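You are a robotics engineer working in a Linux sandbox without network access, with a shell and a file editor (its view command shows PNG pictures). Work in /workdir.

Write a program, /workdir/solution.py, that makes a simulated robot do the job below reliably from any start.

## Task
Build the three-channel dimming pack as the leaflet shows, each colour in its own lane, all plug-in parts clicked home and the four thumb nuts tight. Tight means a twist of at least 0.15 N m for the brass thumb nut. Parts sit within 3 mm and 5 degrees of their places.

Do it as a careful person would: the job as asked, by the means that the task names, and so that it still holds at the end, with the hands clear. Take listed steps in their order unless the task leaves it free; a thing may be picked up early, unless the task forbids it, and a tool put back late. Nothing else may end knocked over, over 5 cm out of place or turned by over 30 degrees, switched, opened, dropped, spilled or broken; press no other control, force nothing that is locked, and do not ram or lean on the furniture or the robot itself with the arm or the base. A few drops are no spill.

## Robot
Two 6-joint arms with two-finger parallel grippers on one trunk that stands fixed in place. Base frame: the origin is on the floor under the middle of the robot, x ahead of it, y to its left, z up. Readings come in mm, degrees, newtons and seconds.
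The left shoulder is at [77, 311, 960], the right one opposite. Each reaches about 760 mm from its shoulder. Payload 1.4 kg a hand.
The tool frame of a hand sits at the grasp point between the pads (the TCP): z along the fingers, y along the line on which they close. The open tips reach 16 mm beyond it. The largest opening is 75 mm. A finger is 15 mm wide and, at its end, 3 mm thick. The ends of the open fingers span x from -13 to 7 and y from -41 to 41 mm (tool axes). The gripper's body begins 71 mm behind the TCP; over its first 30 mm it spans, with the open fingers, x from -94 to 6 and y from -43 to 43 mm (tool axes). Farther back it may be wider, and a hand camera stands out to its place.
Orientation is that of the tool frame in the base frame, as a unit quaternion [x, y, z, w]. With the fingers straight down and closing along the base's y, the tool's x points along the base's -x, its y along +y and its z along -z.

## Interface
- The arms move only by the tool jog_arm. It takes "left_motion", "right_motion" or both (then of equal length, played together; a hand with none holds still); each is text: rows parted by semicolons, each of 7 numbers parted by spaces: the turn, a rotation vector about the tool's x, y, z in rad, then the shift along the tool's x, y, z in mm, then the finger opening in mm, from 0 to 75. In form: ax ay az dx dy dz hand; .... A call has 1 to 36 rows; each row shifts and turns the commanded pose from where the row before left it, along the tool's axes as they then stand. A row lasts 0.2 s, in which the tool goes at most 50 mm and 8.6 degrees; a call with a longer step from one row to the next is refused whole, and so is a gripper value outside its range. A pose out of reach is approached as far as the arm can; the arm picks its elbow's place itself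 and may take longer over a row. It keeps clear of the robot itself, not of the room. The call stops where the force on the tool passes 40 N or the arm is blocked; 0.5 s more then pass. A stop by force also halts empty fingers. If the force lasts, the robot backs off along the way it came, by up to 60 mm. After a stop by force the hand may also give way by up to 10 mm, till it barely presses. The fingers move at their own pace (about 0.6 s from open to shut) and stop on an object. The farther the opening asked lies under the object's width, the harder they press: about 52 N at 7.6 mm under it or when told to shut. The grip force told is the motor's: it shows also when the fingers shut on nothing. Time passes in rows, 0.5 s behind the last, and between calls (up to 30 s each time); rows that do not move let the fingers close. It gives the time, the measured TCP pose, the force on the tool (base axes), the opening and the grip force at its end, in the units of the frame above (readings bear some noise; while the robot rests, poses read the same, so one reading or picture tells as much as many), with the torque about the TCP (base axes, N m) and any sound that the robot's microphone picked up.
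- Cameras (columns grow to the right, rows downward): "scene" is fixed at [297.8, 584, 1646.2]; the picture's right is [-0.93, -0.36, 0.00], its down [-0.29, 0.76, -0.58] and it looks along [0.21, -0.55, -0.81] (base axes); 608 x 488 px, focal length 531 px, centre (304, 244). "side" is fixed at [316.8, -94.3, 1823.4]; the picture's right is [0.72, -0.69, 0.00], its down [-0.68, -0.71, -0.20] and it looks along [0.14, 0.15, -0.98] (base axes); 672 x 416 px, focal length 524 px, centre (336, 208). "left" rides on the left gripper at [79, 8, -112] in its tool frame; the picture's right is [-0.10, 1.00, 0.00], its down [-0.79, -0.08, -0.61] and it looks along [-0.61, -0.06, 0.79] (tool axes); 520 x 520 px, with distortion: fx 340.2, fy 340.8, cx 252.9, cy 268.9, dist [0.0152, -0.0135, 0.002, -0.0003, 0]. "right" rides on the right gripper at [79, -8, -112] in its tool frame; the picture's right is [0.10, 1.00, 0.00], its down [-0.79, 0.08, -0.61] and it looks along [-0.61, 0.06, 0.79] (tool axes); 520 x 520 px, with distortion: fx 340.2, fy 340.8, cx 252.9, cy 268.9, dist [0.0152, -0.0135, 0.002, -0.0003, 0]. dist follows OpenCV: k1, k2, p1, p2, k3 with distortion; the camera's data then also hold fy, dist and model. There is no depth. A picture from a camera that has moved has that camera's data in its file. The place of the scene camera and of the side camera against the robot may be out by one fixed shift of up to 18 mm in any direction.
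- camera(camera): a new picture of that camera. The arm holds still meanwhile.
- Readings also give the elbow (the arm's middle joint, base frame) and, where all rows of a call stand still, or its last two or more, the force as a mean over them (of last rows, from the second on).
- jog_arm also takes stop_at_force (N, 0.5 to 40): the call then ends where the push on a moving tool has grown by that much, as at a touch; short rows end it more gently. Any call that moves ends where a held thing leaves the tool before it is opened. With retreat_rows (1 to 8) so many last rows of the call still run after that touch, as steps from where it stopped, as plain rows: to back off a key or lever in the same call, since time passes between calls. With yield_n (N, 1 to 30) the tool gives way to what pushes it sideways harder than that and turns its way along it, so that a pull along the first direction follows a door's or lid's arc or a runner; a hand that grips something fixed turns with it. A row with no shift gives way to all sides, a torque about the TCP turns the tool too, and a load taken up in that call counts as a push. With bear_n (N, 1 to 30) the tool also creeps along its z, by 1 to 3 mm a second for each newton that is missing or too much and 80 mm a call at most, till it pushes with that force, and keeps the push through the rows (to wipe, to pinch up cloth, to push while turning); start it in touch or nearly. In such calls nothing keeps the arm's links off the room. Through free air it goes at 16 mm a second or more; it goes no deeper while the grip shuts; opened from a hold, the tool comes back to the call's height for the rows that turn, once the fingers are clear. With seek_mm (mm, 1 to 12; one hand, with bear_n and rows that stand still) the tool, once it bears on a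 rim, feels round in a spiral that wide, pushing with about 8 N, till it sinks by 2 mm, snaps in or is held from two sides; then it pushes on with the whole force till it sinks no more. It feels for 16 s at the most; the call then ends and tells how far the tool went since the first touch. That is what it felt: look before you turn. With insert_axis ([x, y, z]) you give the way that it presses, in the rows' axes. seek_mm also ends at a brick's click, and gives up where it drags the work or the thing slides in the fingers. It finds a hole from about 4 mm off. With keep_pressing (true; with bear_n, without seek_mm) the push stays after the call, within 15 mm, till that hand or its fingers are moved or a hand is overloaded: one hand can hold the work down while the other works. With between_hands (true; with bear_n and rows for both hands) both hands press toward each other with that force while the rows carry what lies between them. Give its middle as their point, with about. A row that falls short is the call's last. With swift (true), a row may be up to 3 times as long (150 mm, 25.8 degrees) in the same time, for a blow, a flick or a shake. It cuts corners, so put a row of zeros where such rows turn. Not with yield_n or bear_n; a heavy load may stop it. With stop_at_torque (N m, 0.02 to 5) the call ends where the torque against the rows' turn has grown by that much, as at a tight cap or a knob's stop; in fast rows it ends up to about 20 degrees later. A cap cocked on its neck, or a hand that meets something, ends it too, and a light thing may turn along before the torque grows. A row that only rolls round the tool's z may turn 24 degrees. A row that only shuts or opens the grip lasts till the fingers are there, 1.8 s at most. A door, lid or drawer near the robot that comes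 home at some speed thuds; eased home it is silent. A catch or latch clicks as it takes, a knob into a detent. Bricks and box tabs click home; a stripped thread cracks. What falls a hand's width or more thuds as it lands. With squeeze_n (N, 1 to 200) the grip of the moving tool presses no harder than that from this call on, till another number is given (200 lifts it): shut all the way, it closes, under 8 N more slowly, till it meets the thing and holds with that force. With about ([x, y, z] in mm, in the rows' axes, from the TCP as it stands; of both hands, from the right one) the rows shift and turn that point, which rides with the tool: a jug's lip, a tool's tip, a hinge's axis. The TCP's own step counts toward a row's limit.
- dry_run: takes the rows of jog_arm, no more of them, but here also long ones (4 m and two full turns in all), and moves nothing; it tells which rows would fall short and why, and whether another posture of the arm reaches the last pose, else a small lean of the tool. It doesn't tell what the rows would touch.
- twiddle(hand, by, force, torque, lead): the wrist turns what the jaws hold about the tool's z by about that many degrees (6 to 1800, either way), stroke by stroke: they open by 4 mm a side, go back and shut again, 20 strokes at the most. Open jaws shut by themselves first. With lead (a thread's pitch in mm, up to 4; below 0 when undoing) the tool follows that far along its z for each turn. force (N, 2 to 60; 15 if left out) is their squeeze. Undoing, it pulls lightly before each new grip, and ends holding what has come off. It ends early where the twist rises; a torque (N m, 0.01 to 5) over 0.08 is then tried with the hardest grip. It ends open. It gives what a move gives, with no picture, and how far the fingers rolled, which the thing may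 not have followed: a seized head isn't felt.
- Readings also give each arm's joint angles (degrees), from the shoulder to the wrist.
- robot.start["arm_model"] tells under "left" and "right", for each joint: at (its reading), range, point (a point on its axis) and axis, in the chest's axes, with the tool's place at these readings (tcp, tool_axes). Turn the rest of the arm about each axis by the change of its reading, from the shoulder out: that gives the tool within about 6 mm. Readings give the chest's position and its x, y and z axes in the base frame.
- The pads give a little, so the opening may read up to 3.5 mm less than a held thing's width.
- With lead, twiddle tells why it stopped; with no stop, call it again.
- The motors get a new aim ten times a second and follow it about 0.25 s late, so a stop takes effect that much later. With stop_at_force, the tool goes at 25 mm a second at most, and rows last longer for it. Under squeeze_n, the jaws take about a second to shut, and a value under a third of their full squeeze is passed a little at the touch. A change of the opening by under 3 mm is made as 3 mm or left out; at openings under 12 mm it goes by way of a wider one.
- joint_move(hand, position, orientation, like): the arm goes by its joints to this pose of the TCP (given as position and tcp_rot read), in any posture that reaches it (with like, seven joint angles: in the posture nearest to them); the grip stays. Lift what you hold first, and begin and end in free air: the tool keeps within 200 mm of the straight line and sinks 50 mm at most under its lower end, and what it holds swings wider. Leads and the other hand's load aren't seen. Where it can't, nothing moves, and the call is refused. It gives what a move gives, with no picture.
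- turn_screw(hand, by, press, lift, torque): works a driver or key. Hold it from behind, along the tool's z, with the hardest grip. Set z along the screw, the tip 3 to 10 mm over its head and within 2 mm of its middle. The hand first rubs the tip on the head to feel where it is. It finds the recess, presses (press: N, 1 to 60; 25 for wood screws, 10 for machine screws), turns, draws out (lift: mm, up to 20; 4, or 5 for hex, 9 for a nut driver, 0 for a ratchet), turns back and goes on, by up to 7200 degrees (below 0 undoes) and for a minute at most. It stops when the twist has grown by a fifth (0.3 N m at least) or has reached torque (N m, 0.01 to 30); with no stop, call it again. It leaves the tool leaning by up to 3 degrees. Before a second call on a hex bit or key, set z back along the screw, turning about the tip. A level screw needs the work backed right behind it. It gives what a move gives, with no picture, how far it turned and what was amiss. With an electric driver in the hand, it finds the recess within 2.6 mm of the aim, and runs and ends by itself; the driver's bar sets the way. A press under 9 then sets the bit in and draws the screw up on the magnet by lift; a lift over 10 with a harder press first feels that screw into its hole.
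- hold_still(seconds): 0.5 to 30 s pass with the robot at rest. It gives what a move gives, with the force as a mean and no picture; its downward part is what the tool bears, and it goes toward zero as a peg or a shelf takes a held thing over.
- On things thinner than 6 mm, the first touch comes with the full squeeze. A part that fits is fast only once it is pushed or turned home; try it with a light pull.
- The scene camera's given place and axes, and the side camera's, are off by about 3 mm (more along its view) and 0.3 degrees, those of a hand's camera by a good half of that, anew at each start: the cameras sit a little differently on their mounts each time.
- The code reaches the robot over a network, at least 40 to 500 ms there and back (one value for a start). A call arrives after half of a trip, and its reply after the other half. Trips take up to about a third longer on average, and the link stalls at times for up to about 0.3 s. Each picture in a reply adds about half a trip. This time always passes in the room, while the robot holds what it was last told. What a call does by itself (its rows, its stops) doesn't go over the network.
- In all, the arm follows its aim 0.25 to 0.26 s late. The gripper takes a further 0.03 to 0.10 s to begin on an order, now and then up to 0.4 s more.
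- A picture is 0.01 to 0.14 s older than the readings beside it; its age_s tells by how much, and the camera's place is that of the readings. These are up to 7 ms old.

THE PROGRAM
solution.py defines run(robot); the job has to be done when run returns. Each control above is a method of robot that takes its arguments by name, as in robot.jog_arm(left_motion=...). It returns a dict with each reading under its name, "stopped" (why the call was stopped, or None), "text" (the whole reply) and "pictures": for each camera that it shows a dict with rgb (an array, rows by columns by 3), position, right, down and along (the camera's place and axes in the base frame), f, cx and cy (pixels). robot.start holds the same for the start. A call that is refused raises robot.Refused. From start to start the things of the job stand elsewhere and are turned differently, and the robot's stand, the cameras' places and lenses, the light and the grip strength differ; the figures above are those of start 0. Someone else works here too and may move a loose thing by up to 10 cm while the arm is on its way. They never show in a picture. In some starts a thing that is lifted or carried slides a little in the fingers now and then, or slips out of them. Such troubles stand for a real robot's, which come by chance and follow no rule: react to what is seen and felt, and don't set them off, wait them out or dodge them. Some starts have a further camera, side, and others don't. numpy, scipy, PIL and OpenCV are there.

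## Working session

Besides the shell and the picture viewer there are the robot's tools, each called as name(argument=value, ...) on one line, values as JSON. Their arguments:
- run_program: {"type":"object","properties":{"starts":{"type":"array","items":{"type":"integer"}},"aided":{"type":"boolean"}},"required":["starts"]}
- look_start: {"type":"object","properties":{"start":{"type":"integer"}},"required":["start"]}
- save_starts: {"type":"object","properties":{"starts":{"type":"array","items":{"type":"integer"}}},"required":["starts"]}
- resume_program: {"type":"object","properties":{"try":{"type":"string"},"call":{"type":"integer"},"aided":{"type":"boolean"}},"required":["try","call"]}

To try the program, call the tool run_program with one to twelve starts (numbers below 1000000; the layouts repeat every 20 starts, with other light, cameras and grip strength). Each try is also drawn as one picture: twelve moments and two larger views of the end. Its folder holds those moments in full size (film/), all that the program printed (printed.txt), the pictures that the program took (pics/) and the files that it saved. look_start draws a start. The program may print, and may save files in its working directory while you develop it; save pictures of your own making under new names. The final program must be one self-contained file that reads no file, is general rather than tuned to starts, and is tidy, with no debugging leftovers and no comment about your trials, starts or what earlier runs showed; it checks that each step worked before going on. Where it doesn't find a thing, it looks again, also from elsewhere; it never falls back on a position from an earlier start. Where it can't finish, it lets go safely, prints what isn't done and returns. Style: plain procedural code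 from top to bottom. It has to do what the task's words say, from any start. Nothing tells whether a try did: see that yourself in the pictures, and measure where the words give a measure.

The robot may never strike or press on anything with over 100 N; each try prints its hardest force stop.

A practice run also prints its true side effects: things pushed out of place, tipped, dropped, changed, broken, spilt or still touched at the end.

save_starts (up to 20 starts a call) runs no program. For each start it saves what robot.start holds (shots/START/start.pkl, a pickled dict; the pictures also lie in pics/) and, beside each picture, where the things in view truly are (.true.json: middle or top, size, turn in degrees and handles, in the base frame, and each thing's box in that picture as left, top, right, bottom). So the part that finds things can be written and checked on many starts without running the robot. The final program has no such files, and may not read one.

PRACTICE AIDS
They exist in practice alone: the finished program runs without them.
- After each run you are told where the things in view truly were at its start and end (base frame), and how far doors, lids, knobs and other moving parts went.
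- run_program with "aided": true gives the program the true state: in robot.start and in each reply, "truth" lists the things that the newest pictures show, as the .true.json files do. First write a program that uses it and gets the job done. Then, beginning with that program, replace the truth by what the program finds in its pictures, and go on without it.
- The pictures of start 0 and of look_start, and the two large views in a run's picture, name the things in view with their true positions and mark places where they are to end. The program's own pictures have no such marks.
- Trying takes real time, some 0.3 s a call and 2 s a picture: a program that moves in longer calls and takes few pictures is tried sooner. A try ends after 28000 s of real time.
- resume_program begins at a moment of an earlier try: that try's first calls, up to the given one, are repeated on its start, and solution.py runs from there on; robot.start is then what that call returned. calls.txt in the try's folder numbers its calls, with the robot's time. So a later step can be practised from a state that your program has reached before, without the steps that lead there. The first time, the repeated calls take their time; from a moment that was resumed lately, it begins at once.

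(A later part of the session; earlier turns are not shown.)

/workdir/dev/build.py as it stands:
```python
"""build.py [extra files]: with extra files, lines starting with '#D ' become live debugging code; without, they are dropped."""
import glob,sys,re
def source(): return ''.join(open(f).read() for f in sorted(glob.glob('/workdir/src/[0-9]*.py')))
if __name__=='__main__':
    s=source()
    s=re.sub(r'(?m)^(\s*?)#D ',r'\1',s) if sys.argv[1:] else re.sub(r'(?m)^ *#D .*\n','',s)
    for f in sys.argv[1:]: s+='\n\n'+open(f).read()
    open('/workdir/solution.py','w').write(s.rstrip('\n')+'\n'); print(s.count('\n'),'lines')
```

View /workdir/tmp/ends_044_1.png

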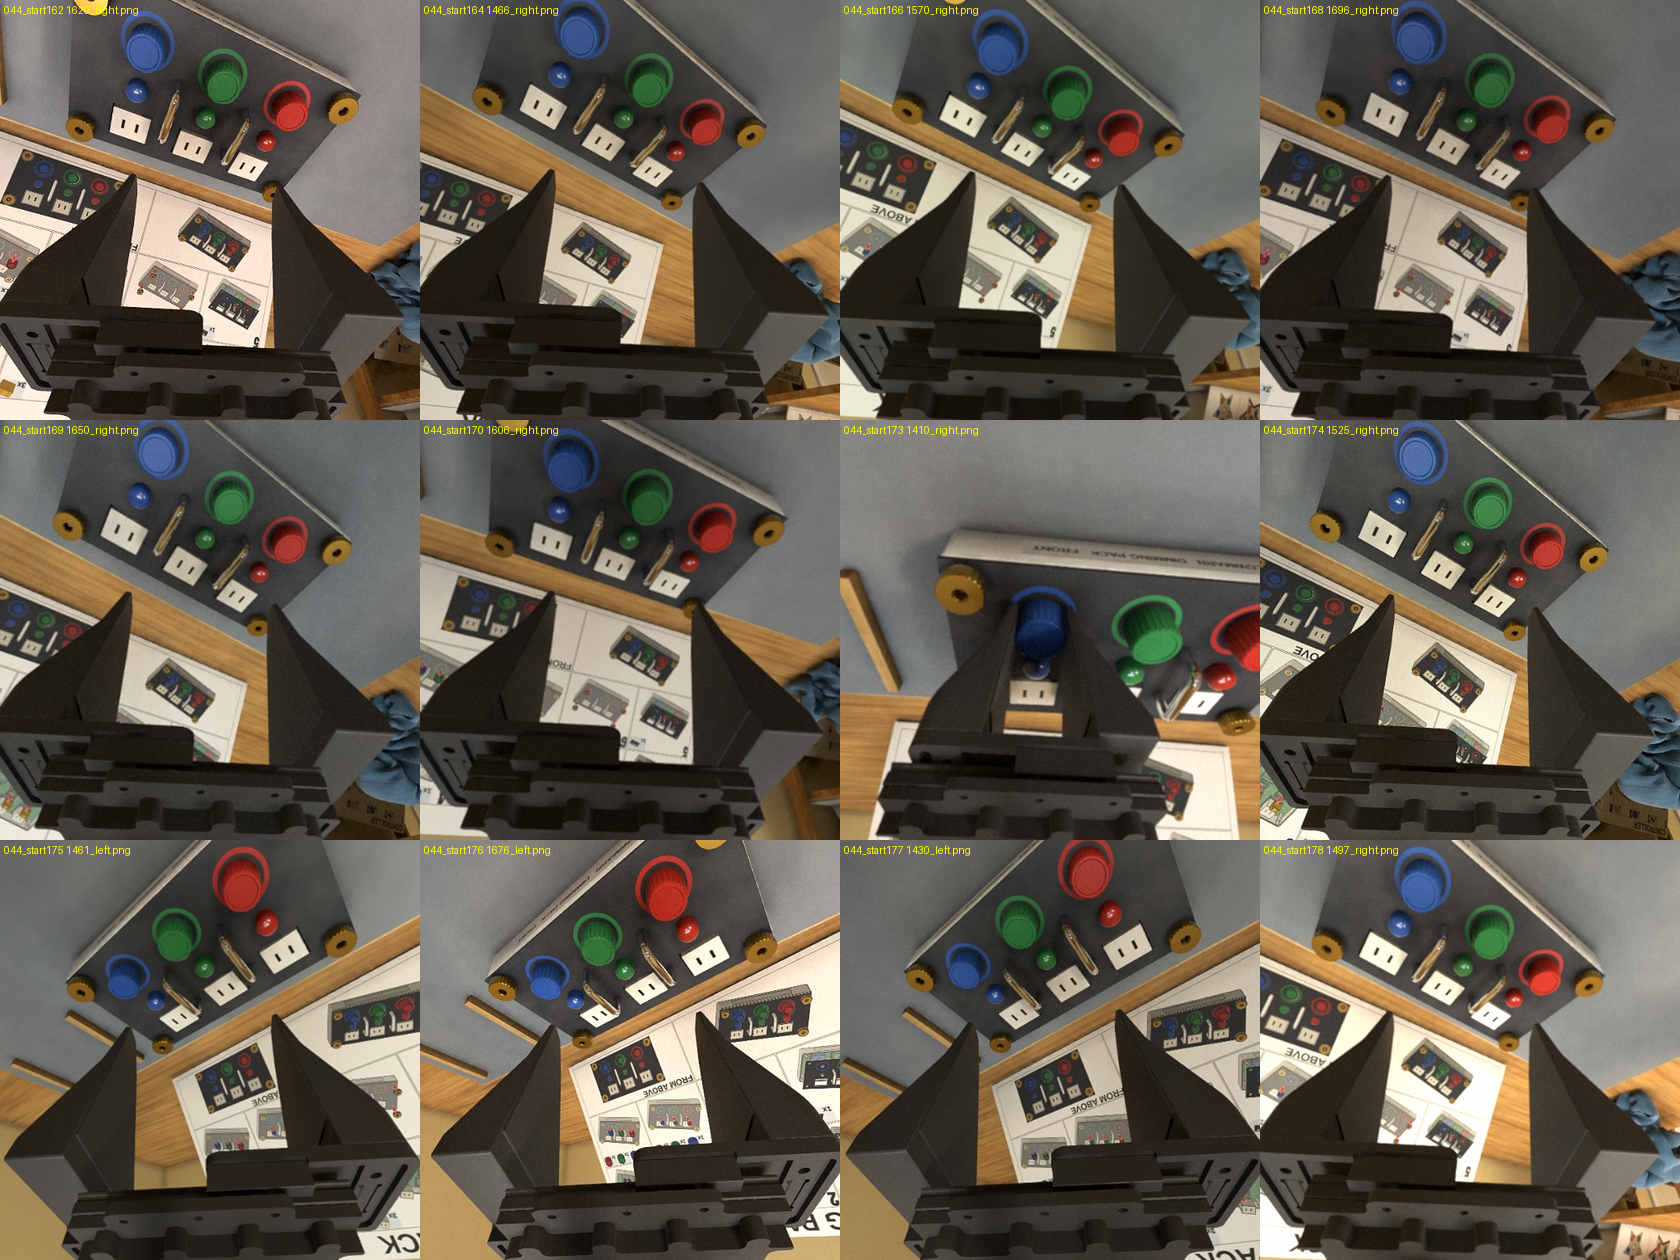

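View /workdir/tmp/ends_044_0.png

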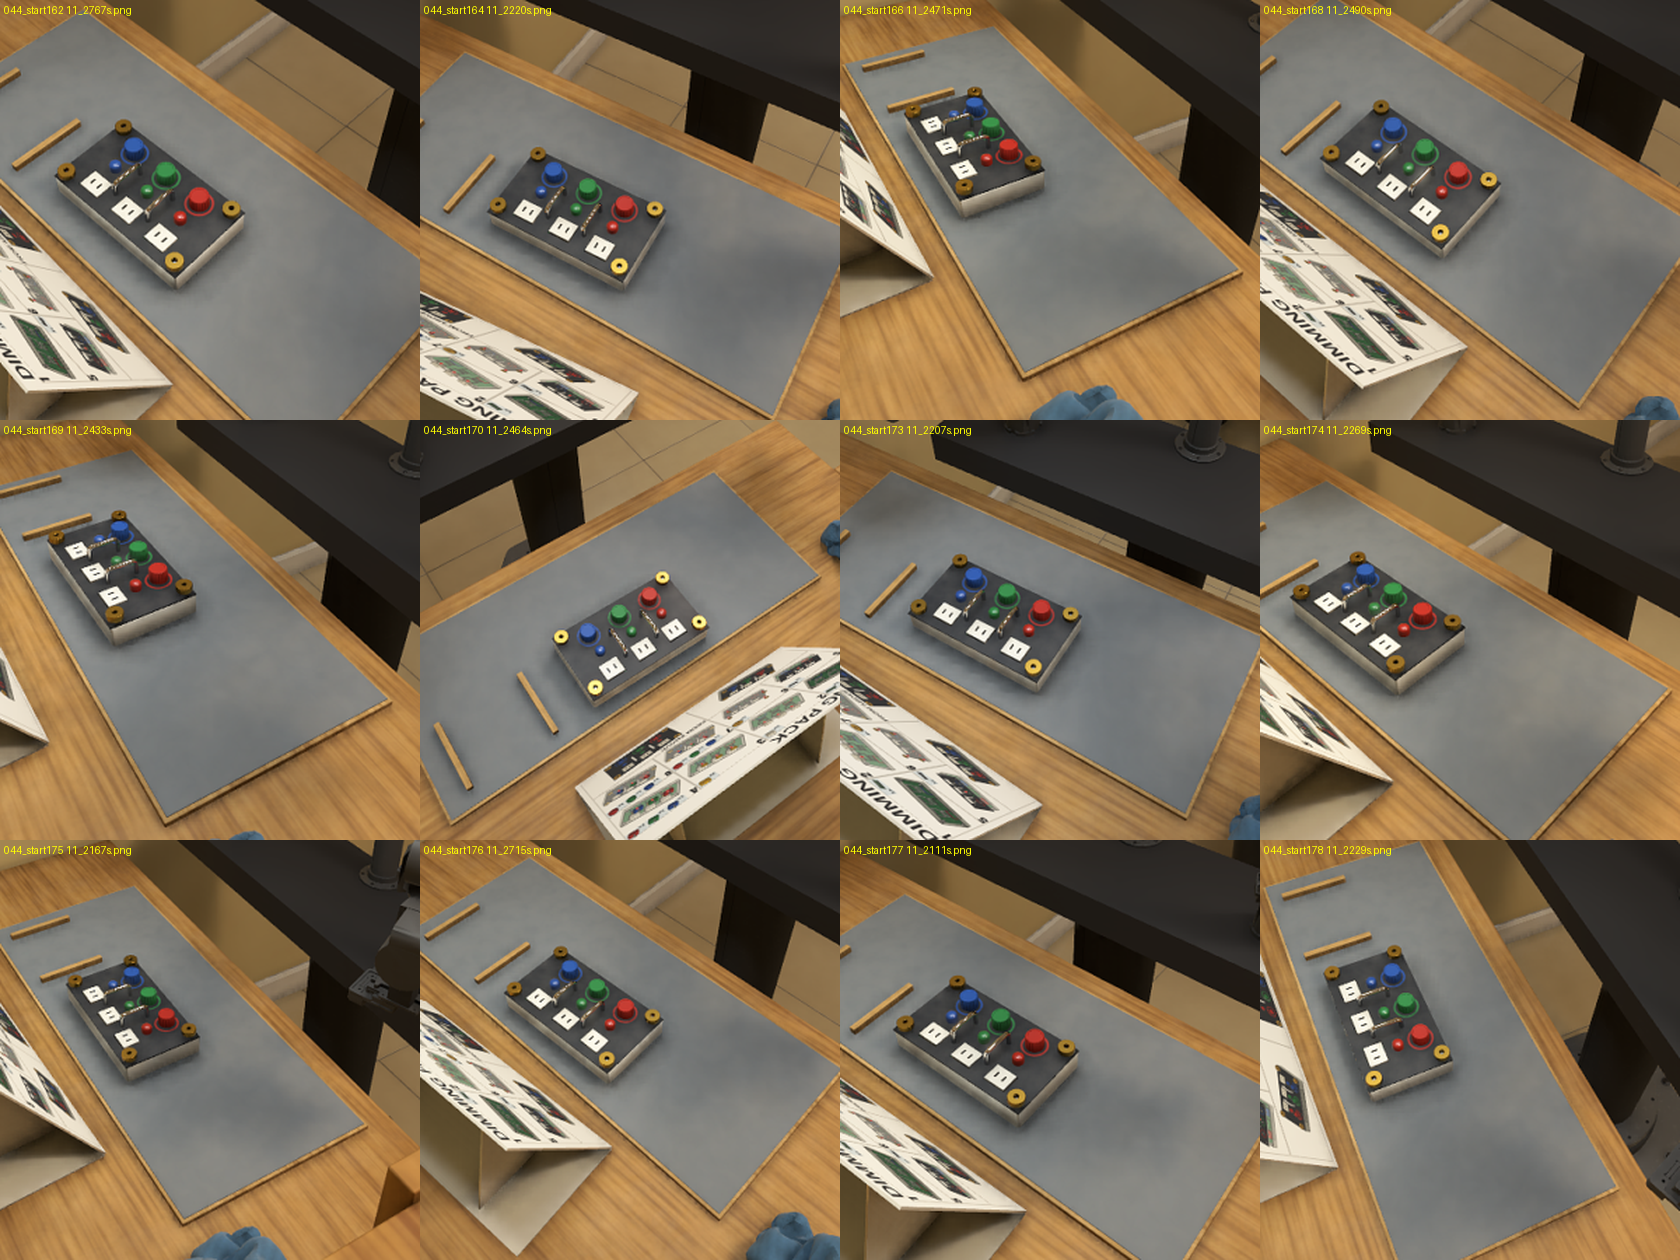

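```bash
cd /workdir; head -3 runs/044_start166/calls.txt; grep -v "jog_arm$\|camera$\|joint_move$" runs/044_start1{66,76,77,69}/calls.txt | head; cat dev/hooks.py | head -80; cat dev/x6.py
```

```text
1 0.8 s joint_move
2 1.7 s joint_move
3 4.0 s jog_arm
import pickle, os, sys, time, traceback
np.set_printoptions(precision=2,suppress=True,linewidth=220)
U6=np.array([1,1,1,DEG,DEG,DEG])
START=int(os.getcwd().split('start')[-1].split('_')[0]) if 'start' in os.getcwd() else 0
DBG=dict(n=0,tag='',calls=0)
class Counting:
    def __init__(s,robot): s.r=robot; s.start=robot.start; s.Refused=robot.Refused
    def __getattr__(s,name):
        f=getattr(s.r,name)
        def g(*a,**k):
            DBG['calls']+=1; r=f(*a,**k)
            if name!='camera':
                t=r['text']; snd=[l for l in t.split('\n') if any(w in l.lower() for w in ('sound','heard','click','thud','crack','microphone'))]
                snd+=[l[:200] for l in t.split('\n') if 'out of reach' in l]
                if snd or r['stopped']: log('  !!',name,r['stopped'],snd)
            return r
        return g
def look(camera):
    r=state['robot'].camera(camera=camera); state['sounds']+=r['text'].partition('heard:')[2]; p=r['pictures'][camera]; v=make_view(p,camera if camera in HANDS else None); DBG['n']+=1; v['n']=DBG['n']
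    q=dict(p); q['rgb']=cv2.imencode('.png',p['rgb'])[1]
    slim=lambda x:x and {k:w for k,w in x.items() if k!='shape'}
    extra=dict(parts=[slim(x) for x in state['parts']],held=slim(state[camera].get('held')),grey=state[camera].get('grey'),doubt=state.get('doubt'),numbers=state['numbers']) if v['hand'] else None
    pickle.dump(dict(p=q,hand=v['hand'],gap=v.get('gap'),joints=v.get('joints'),tag=DBG['tag'],extra=extra,terms=state[camera]['terms'] if v['hand'] else None,mount=state[camera]['mount'] if v['hand'] else None,case=state.get('case'),clock=state['reply']['clock']),open(f"v{DBG['n']:04d}.pkl",'wb'))
    return v
def shape_of(part): return PLATE if part['kind']=='plate' else KINDS[part['kind']]['shape']
def checkpoint(name=''):
    S={k:v for k,v in state.items() if k!='robot' and not isinstance(k,tuple)}; S['reply']={k:v for k,v in state['reply'].items() if k!='pictures'}
    pickle.dump((S,dict(DBG)),open(f"ck{DBG['calls']}.pkl",'wb')); log('CK',DBG['calls'],name)
def resume(robot):
    """True if the try is a resumed one; the state is then loaded."""
    if robot.start.get('clock',1)==0: return False
    run,call=open('/workdir/tmp/resume.txt').read().split()
    S,D=pickle.load(open(f'/workdir/runs/{run}/ck{call}.pkl','rb')); state.clear(); state.update(S); DBG.update(D); state['robot']=robot
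    for p in state['parts']+[state[h]['held'] for h in HANDS if state[h].get('held')]: p['shape']=shape_of(p)
    return True
_log=open('log.txt','a',buffering=1)
def log(*a): print(f"[{state['reply'].get('clock',0):.0f} c{DBG['calls']} v{DBG['n']}]",*a,file=_log)
def tiltyaw(T): return 't%.0f y%.0f'%(math.asin(np.clip(T[2,0],-1,1))/DEG*-1, math.atan2(-T[0,1],T[1,1])/DEG)
def brief(p): return f"{p['colour']} {p['kind']} {carry(inverse(state['case']),[p['pose'][:3,3]])[0].round(1)} tilt {math.acos(np.clip(p['pose'][2,2],-1,1))/DEG:.0f}"+''.join(f' {k} {p[k]:.2f}' for k in ('score','lead','marks','sunk') if k in p)
_resume=resume
def resume(robot):
    ok=_resume(robot)
    if ok: state.setdefault('station',state['case']); state.setdefault('sounds','')
    return ok
import resource
TIME_LIMIT = 4200.
_persist=persist
def persist(step,*a):
    c=DBG['calls']; ok=_persist(step,*a)
    if DBG['calls']>c: checkpoint(('DONE ' if ok else 'FAILED ')+step.__name__+' '+' '.join(x for x in a if isinstance(x,str))+' rss %d cpu %.0f'%(resource.getrusage(resource.RUSAGE_SELF).ru_maxrss/1024,time.process_time()))
    if step is calibrate: log('case',state['numbers'][42:],'tips',len(state[a[0]]['tips']),np.array(state[a[0]]['terms'][12:15]),'sightings',len(state[a[0]]['sightings']))
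    return ok
def run(robot):
    robot=Counting(robot); steps=leaflet()
    try:
        if not resume(robot):
            DBG['tag']='cal'; begin(robot)
            if not (persist(locate_case) and all(persist(calibrate, hand) for hand in HANDS)): return
        else:
            free_hands()
        DBG['tag']='work'
        if not state['counted']: persist(search)
        if not any(p.get('fitted') for p in state['parts']): persist(draw_case_near)
        state['reserved']=[]
        while steps and persist(fit_part, *steps[0]): steps.pop(0)
        if not steps: persist(put_case_back)
        log('ALL DONE' if not steps else 'NOT DONE %d'%len(steps))
    except Exception: log('CRASH',traceback.format_exc()); checkpoint('crash'); return
    persist(withdraw)
```

```bash
cd /workdir; ls -d runs/042*; python3 - <<'EOF'
from PIL import Image
import glob
a=Image.open('start0/pics/000_scene.png').convert('RGB')
b=Image.open(sorted(glob.glob('runs/042*/film.png'))[0]).convert('RGB').crop((70,600,570,1000))
o=Image.new('RGB',(912+900,732)); o.paste(a.resize((912,732),Image.LANCZOS),(0,0)); o.paste(b.resize((900,720),Image.LANCZOS),(912,0)); o.save('tmp/marks.png')
EOF
```

```text
runs/042_start100
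runs/042_start102
runs/042_start112
runs/042_start123
runs/042_start131
runs/042_start135
runs/042_start136
runs/042_start137
```

View /workdir/tmp/marks.png

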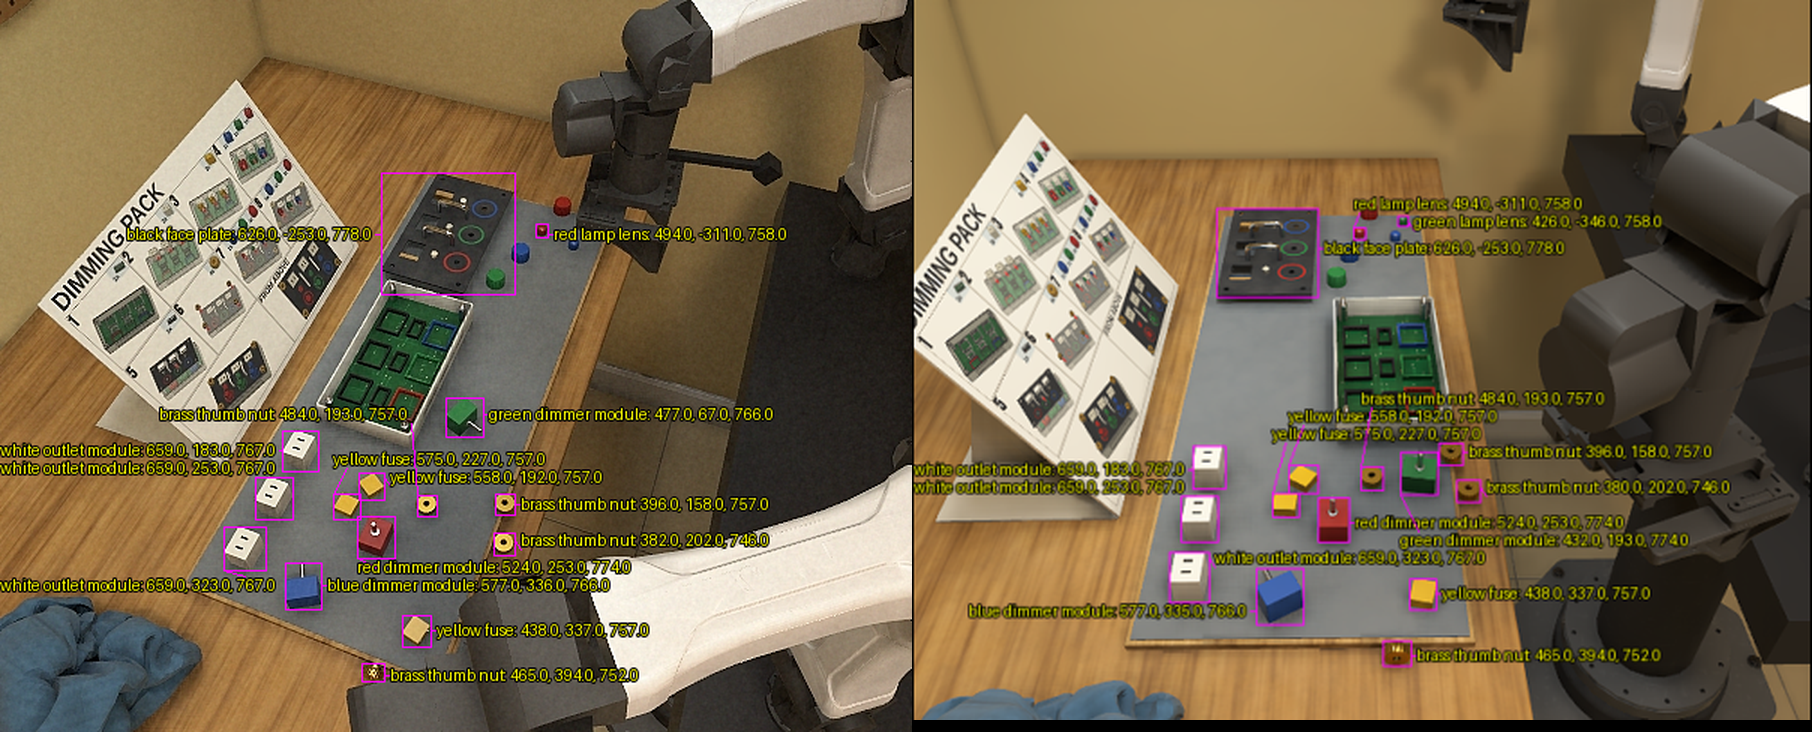

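```bash
cd /workdir; cp solution.py tmp/solution_044.py; cp -r src tmp/src_044; python3 dev/build.py dev/hooks.py dev/x6.py
```

```text
2389 lines
```

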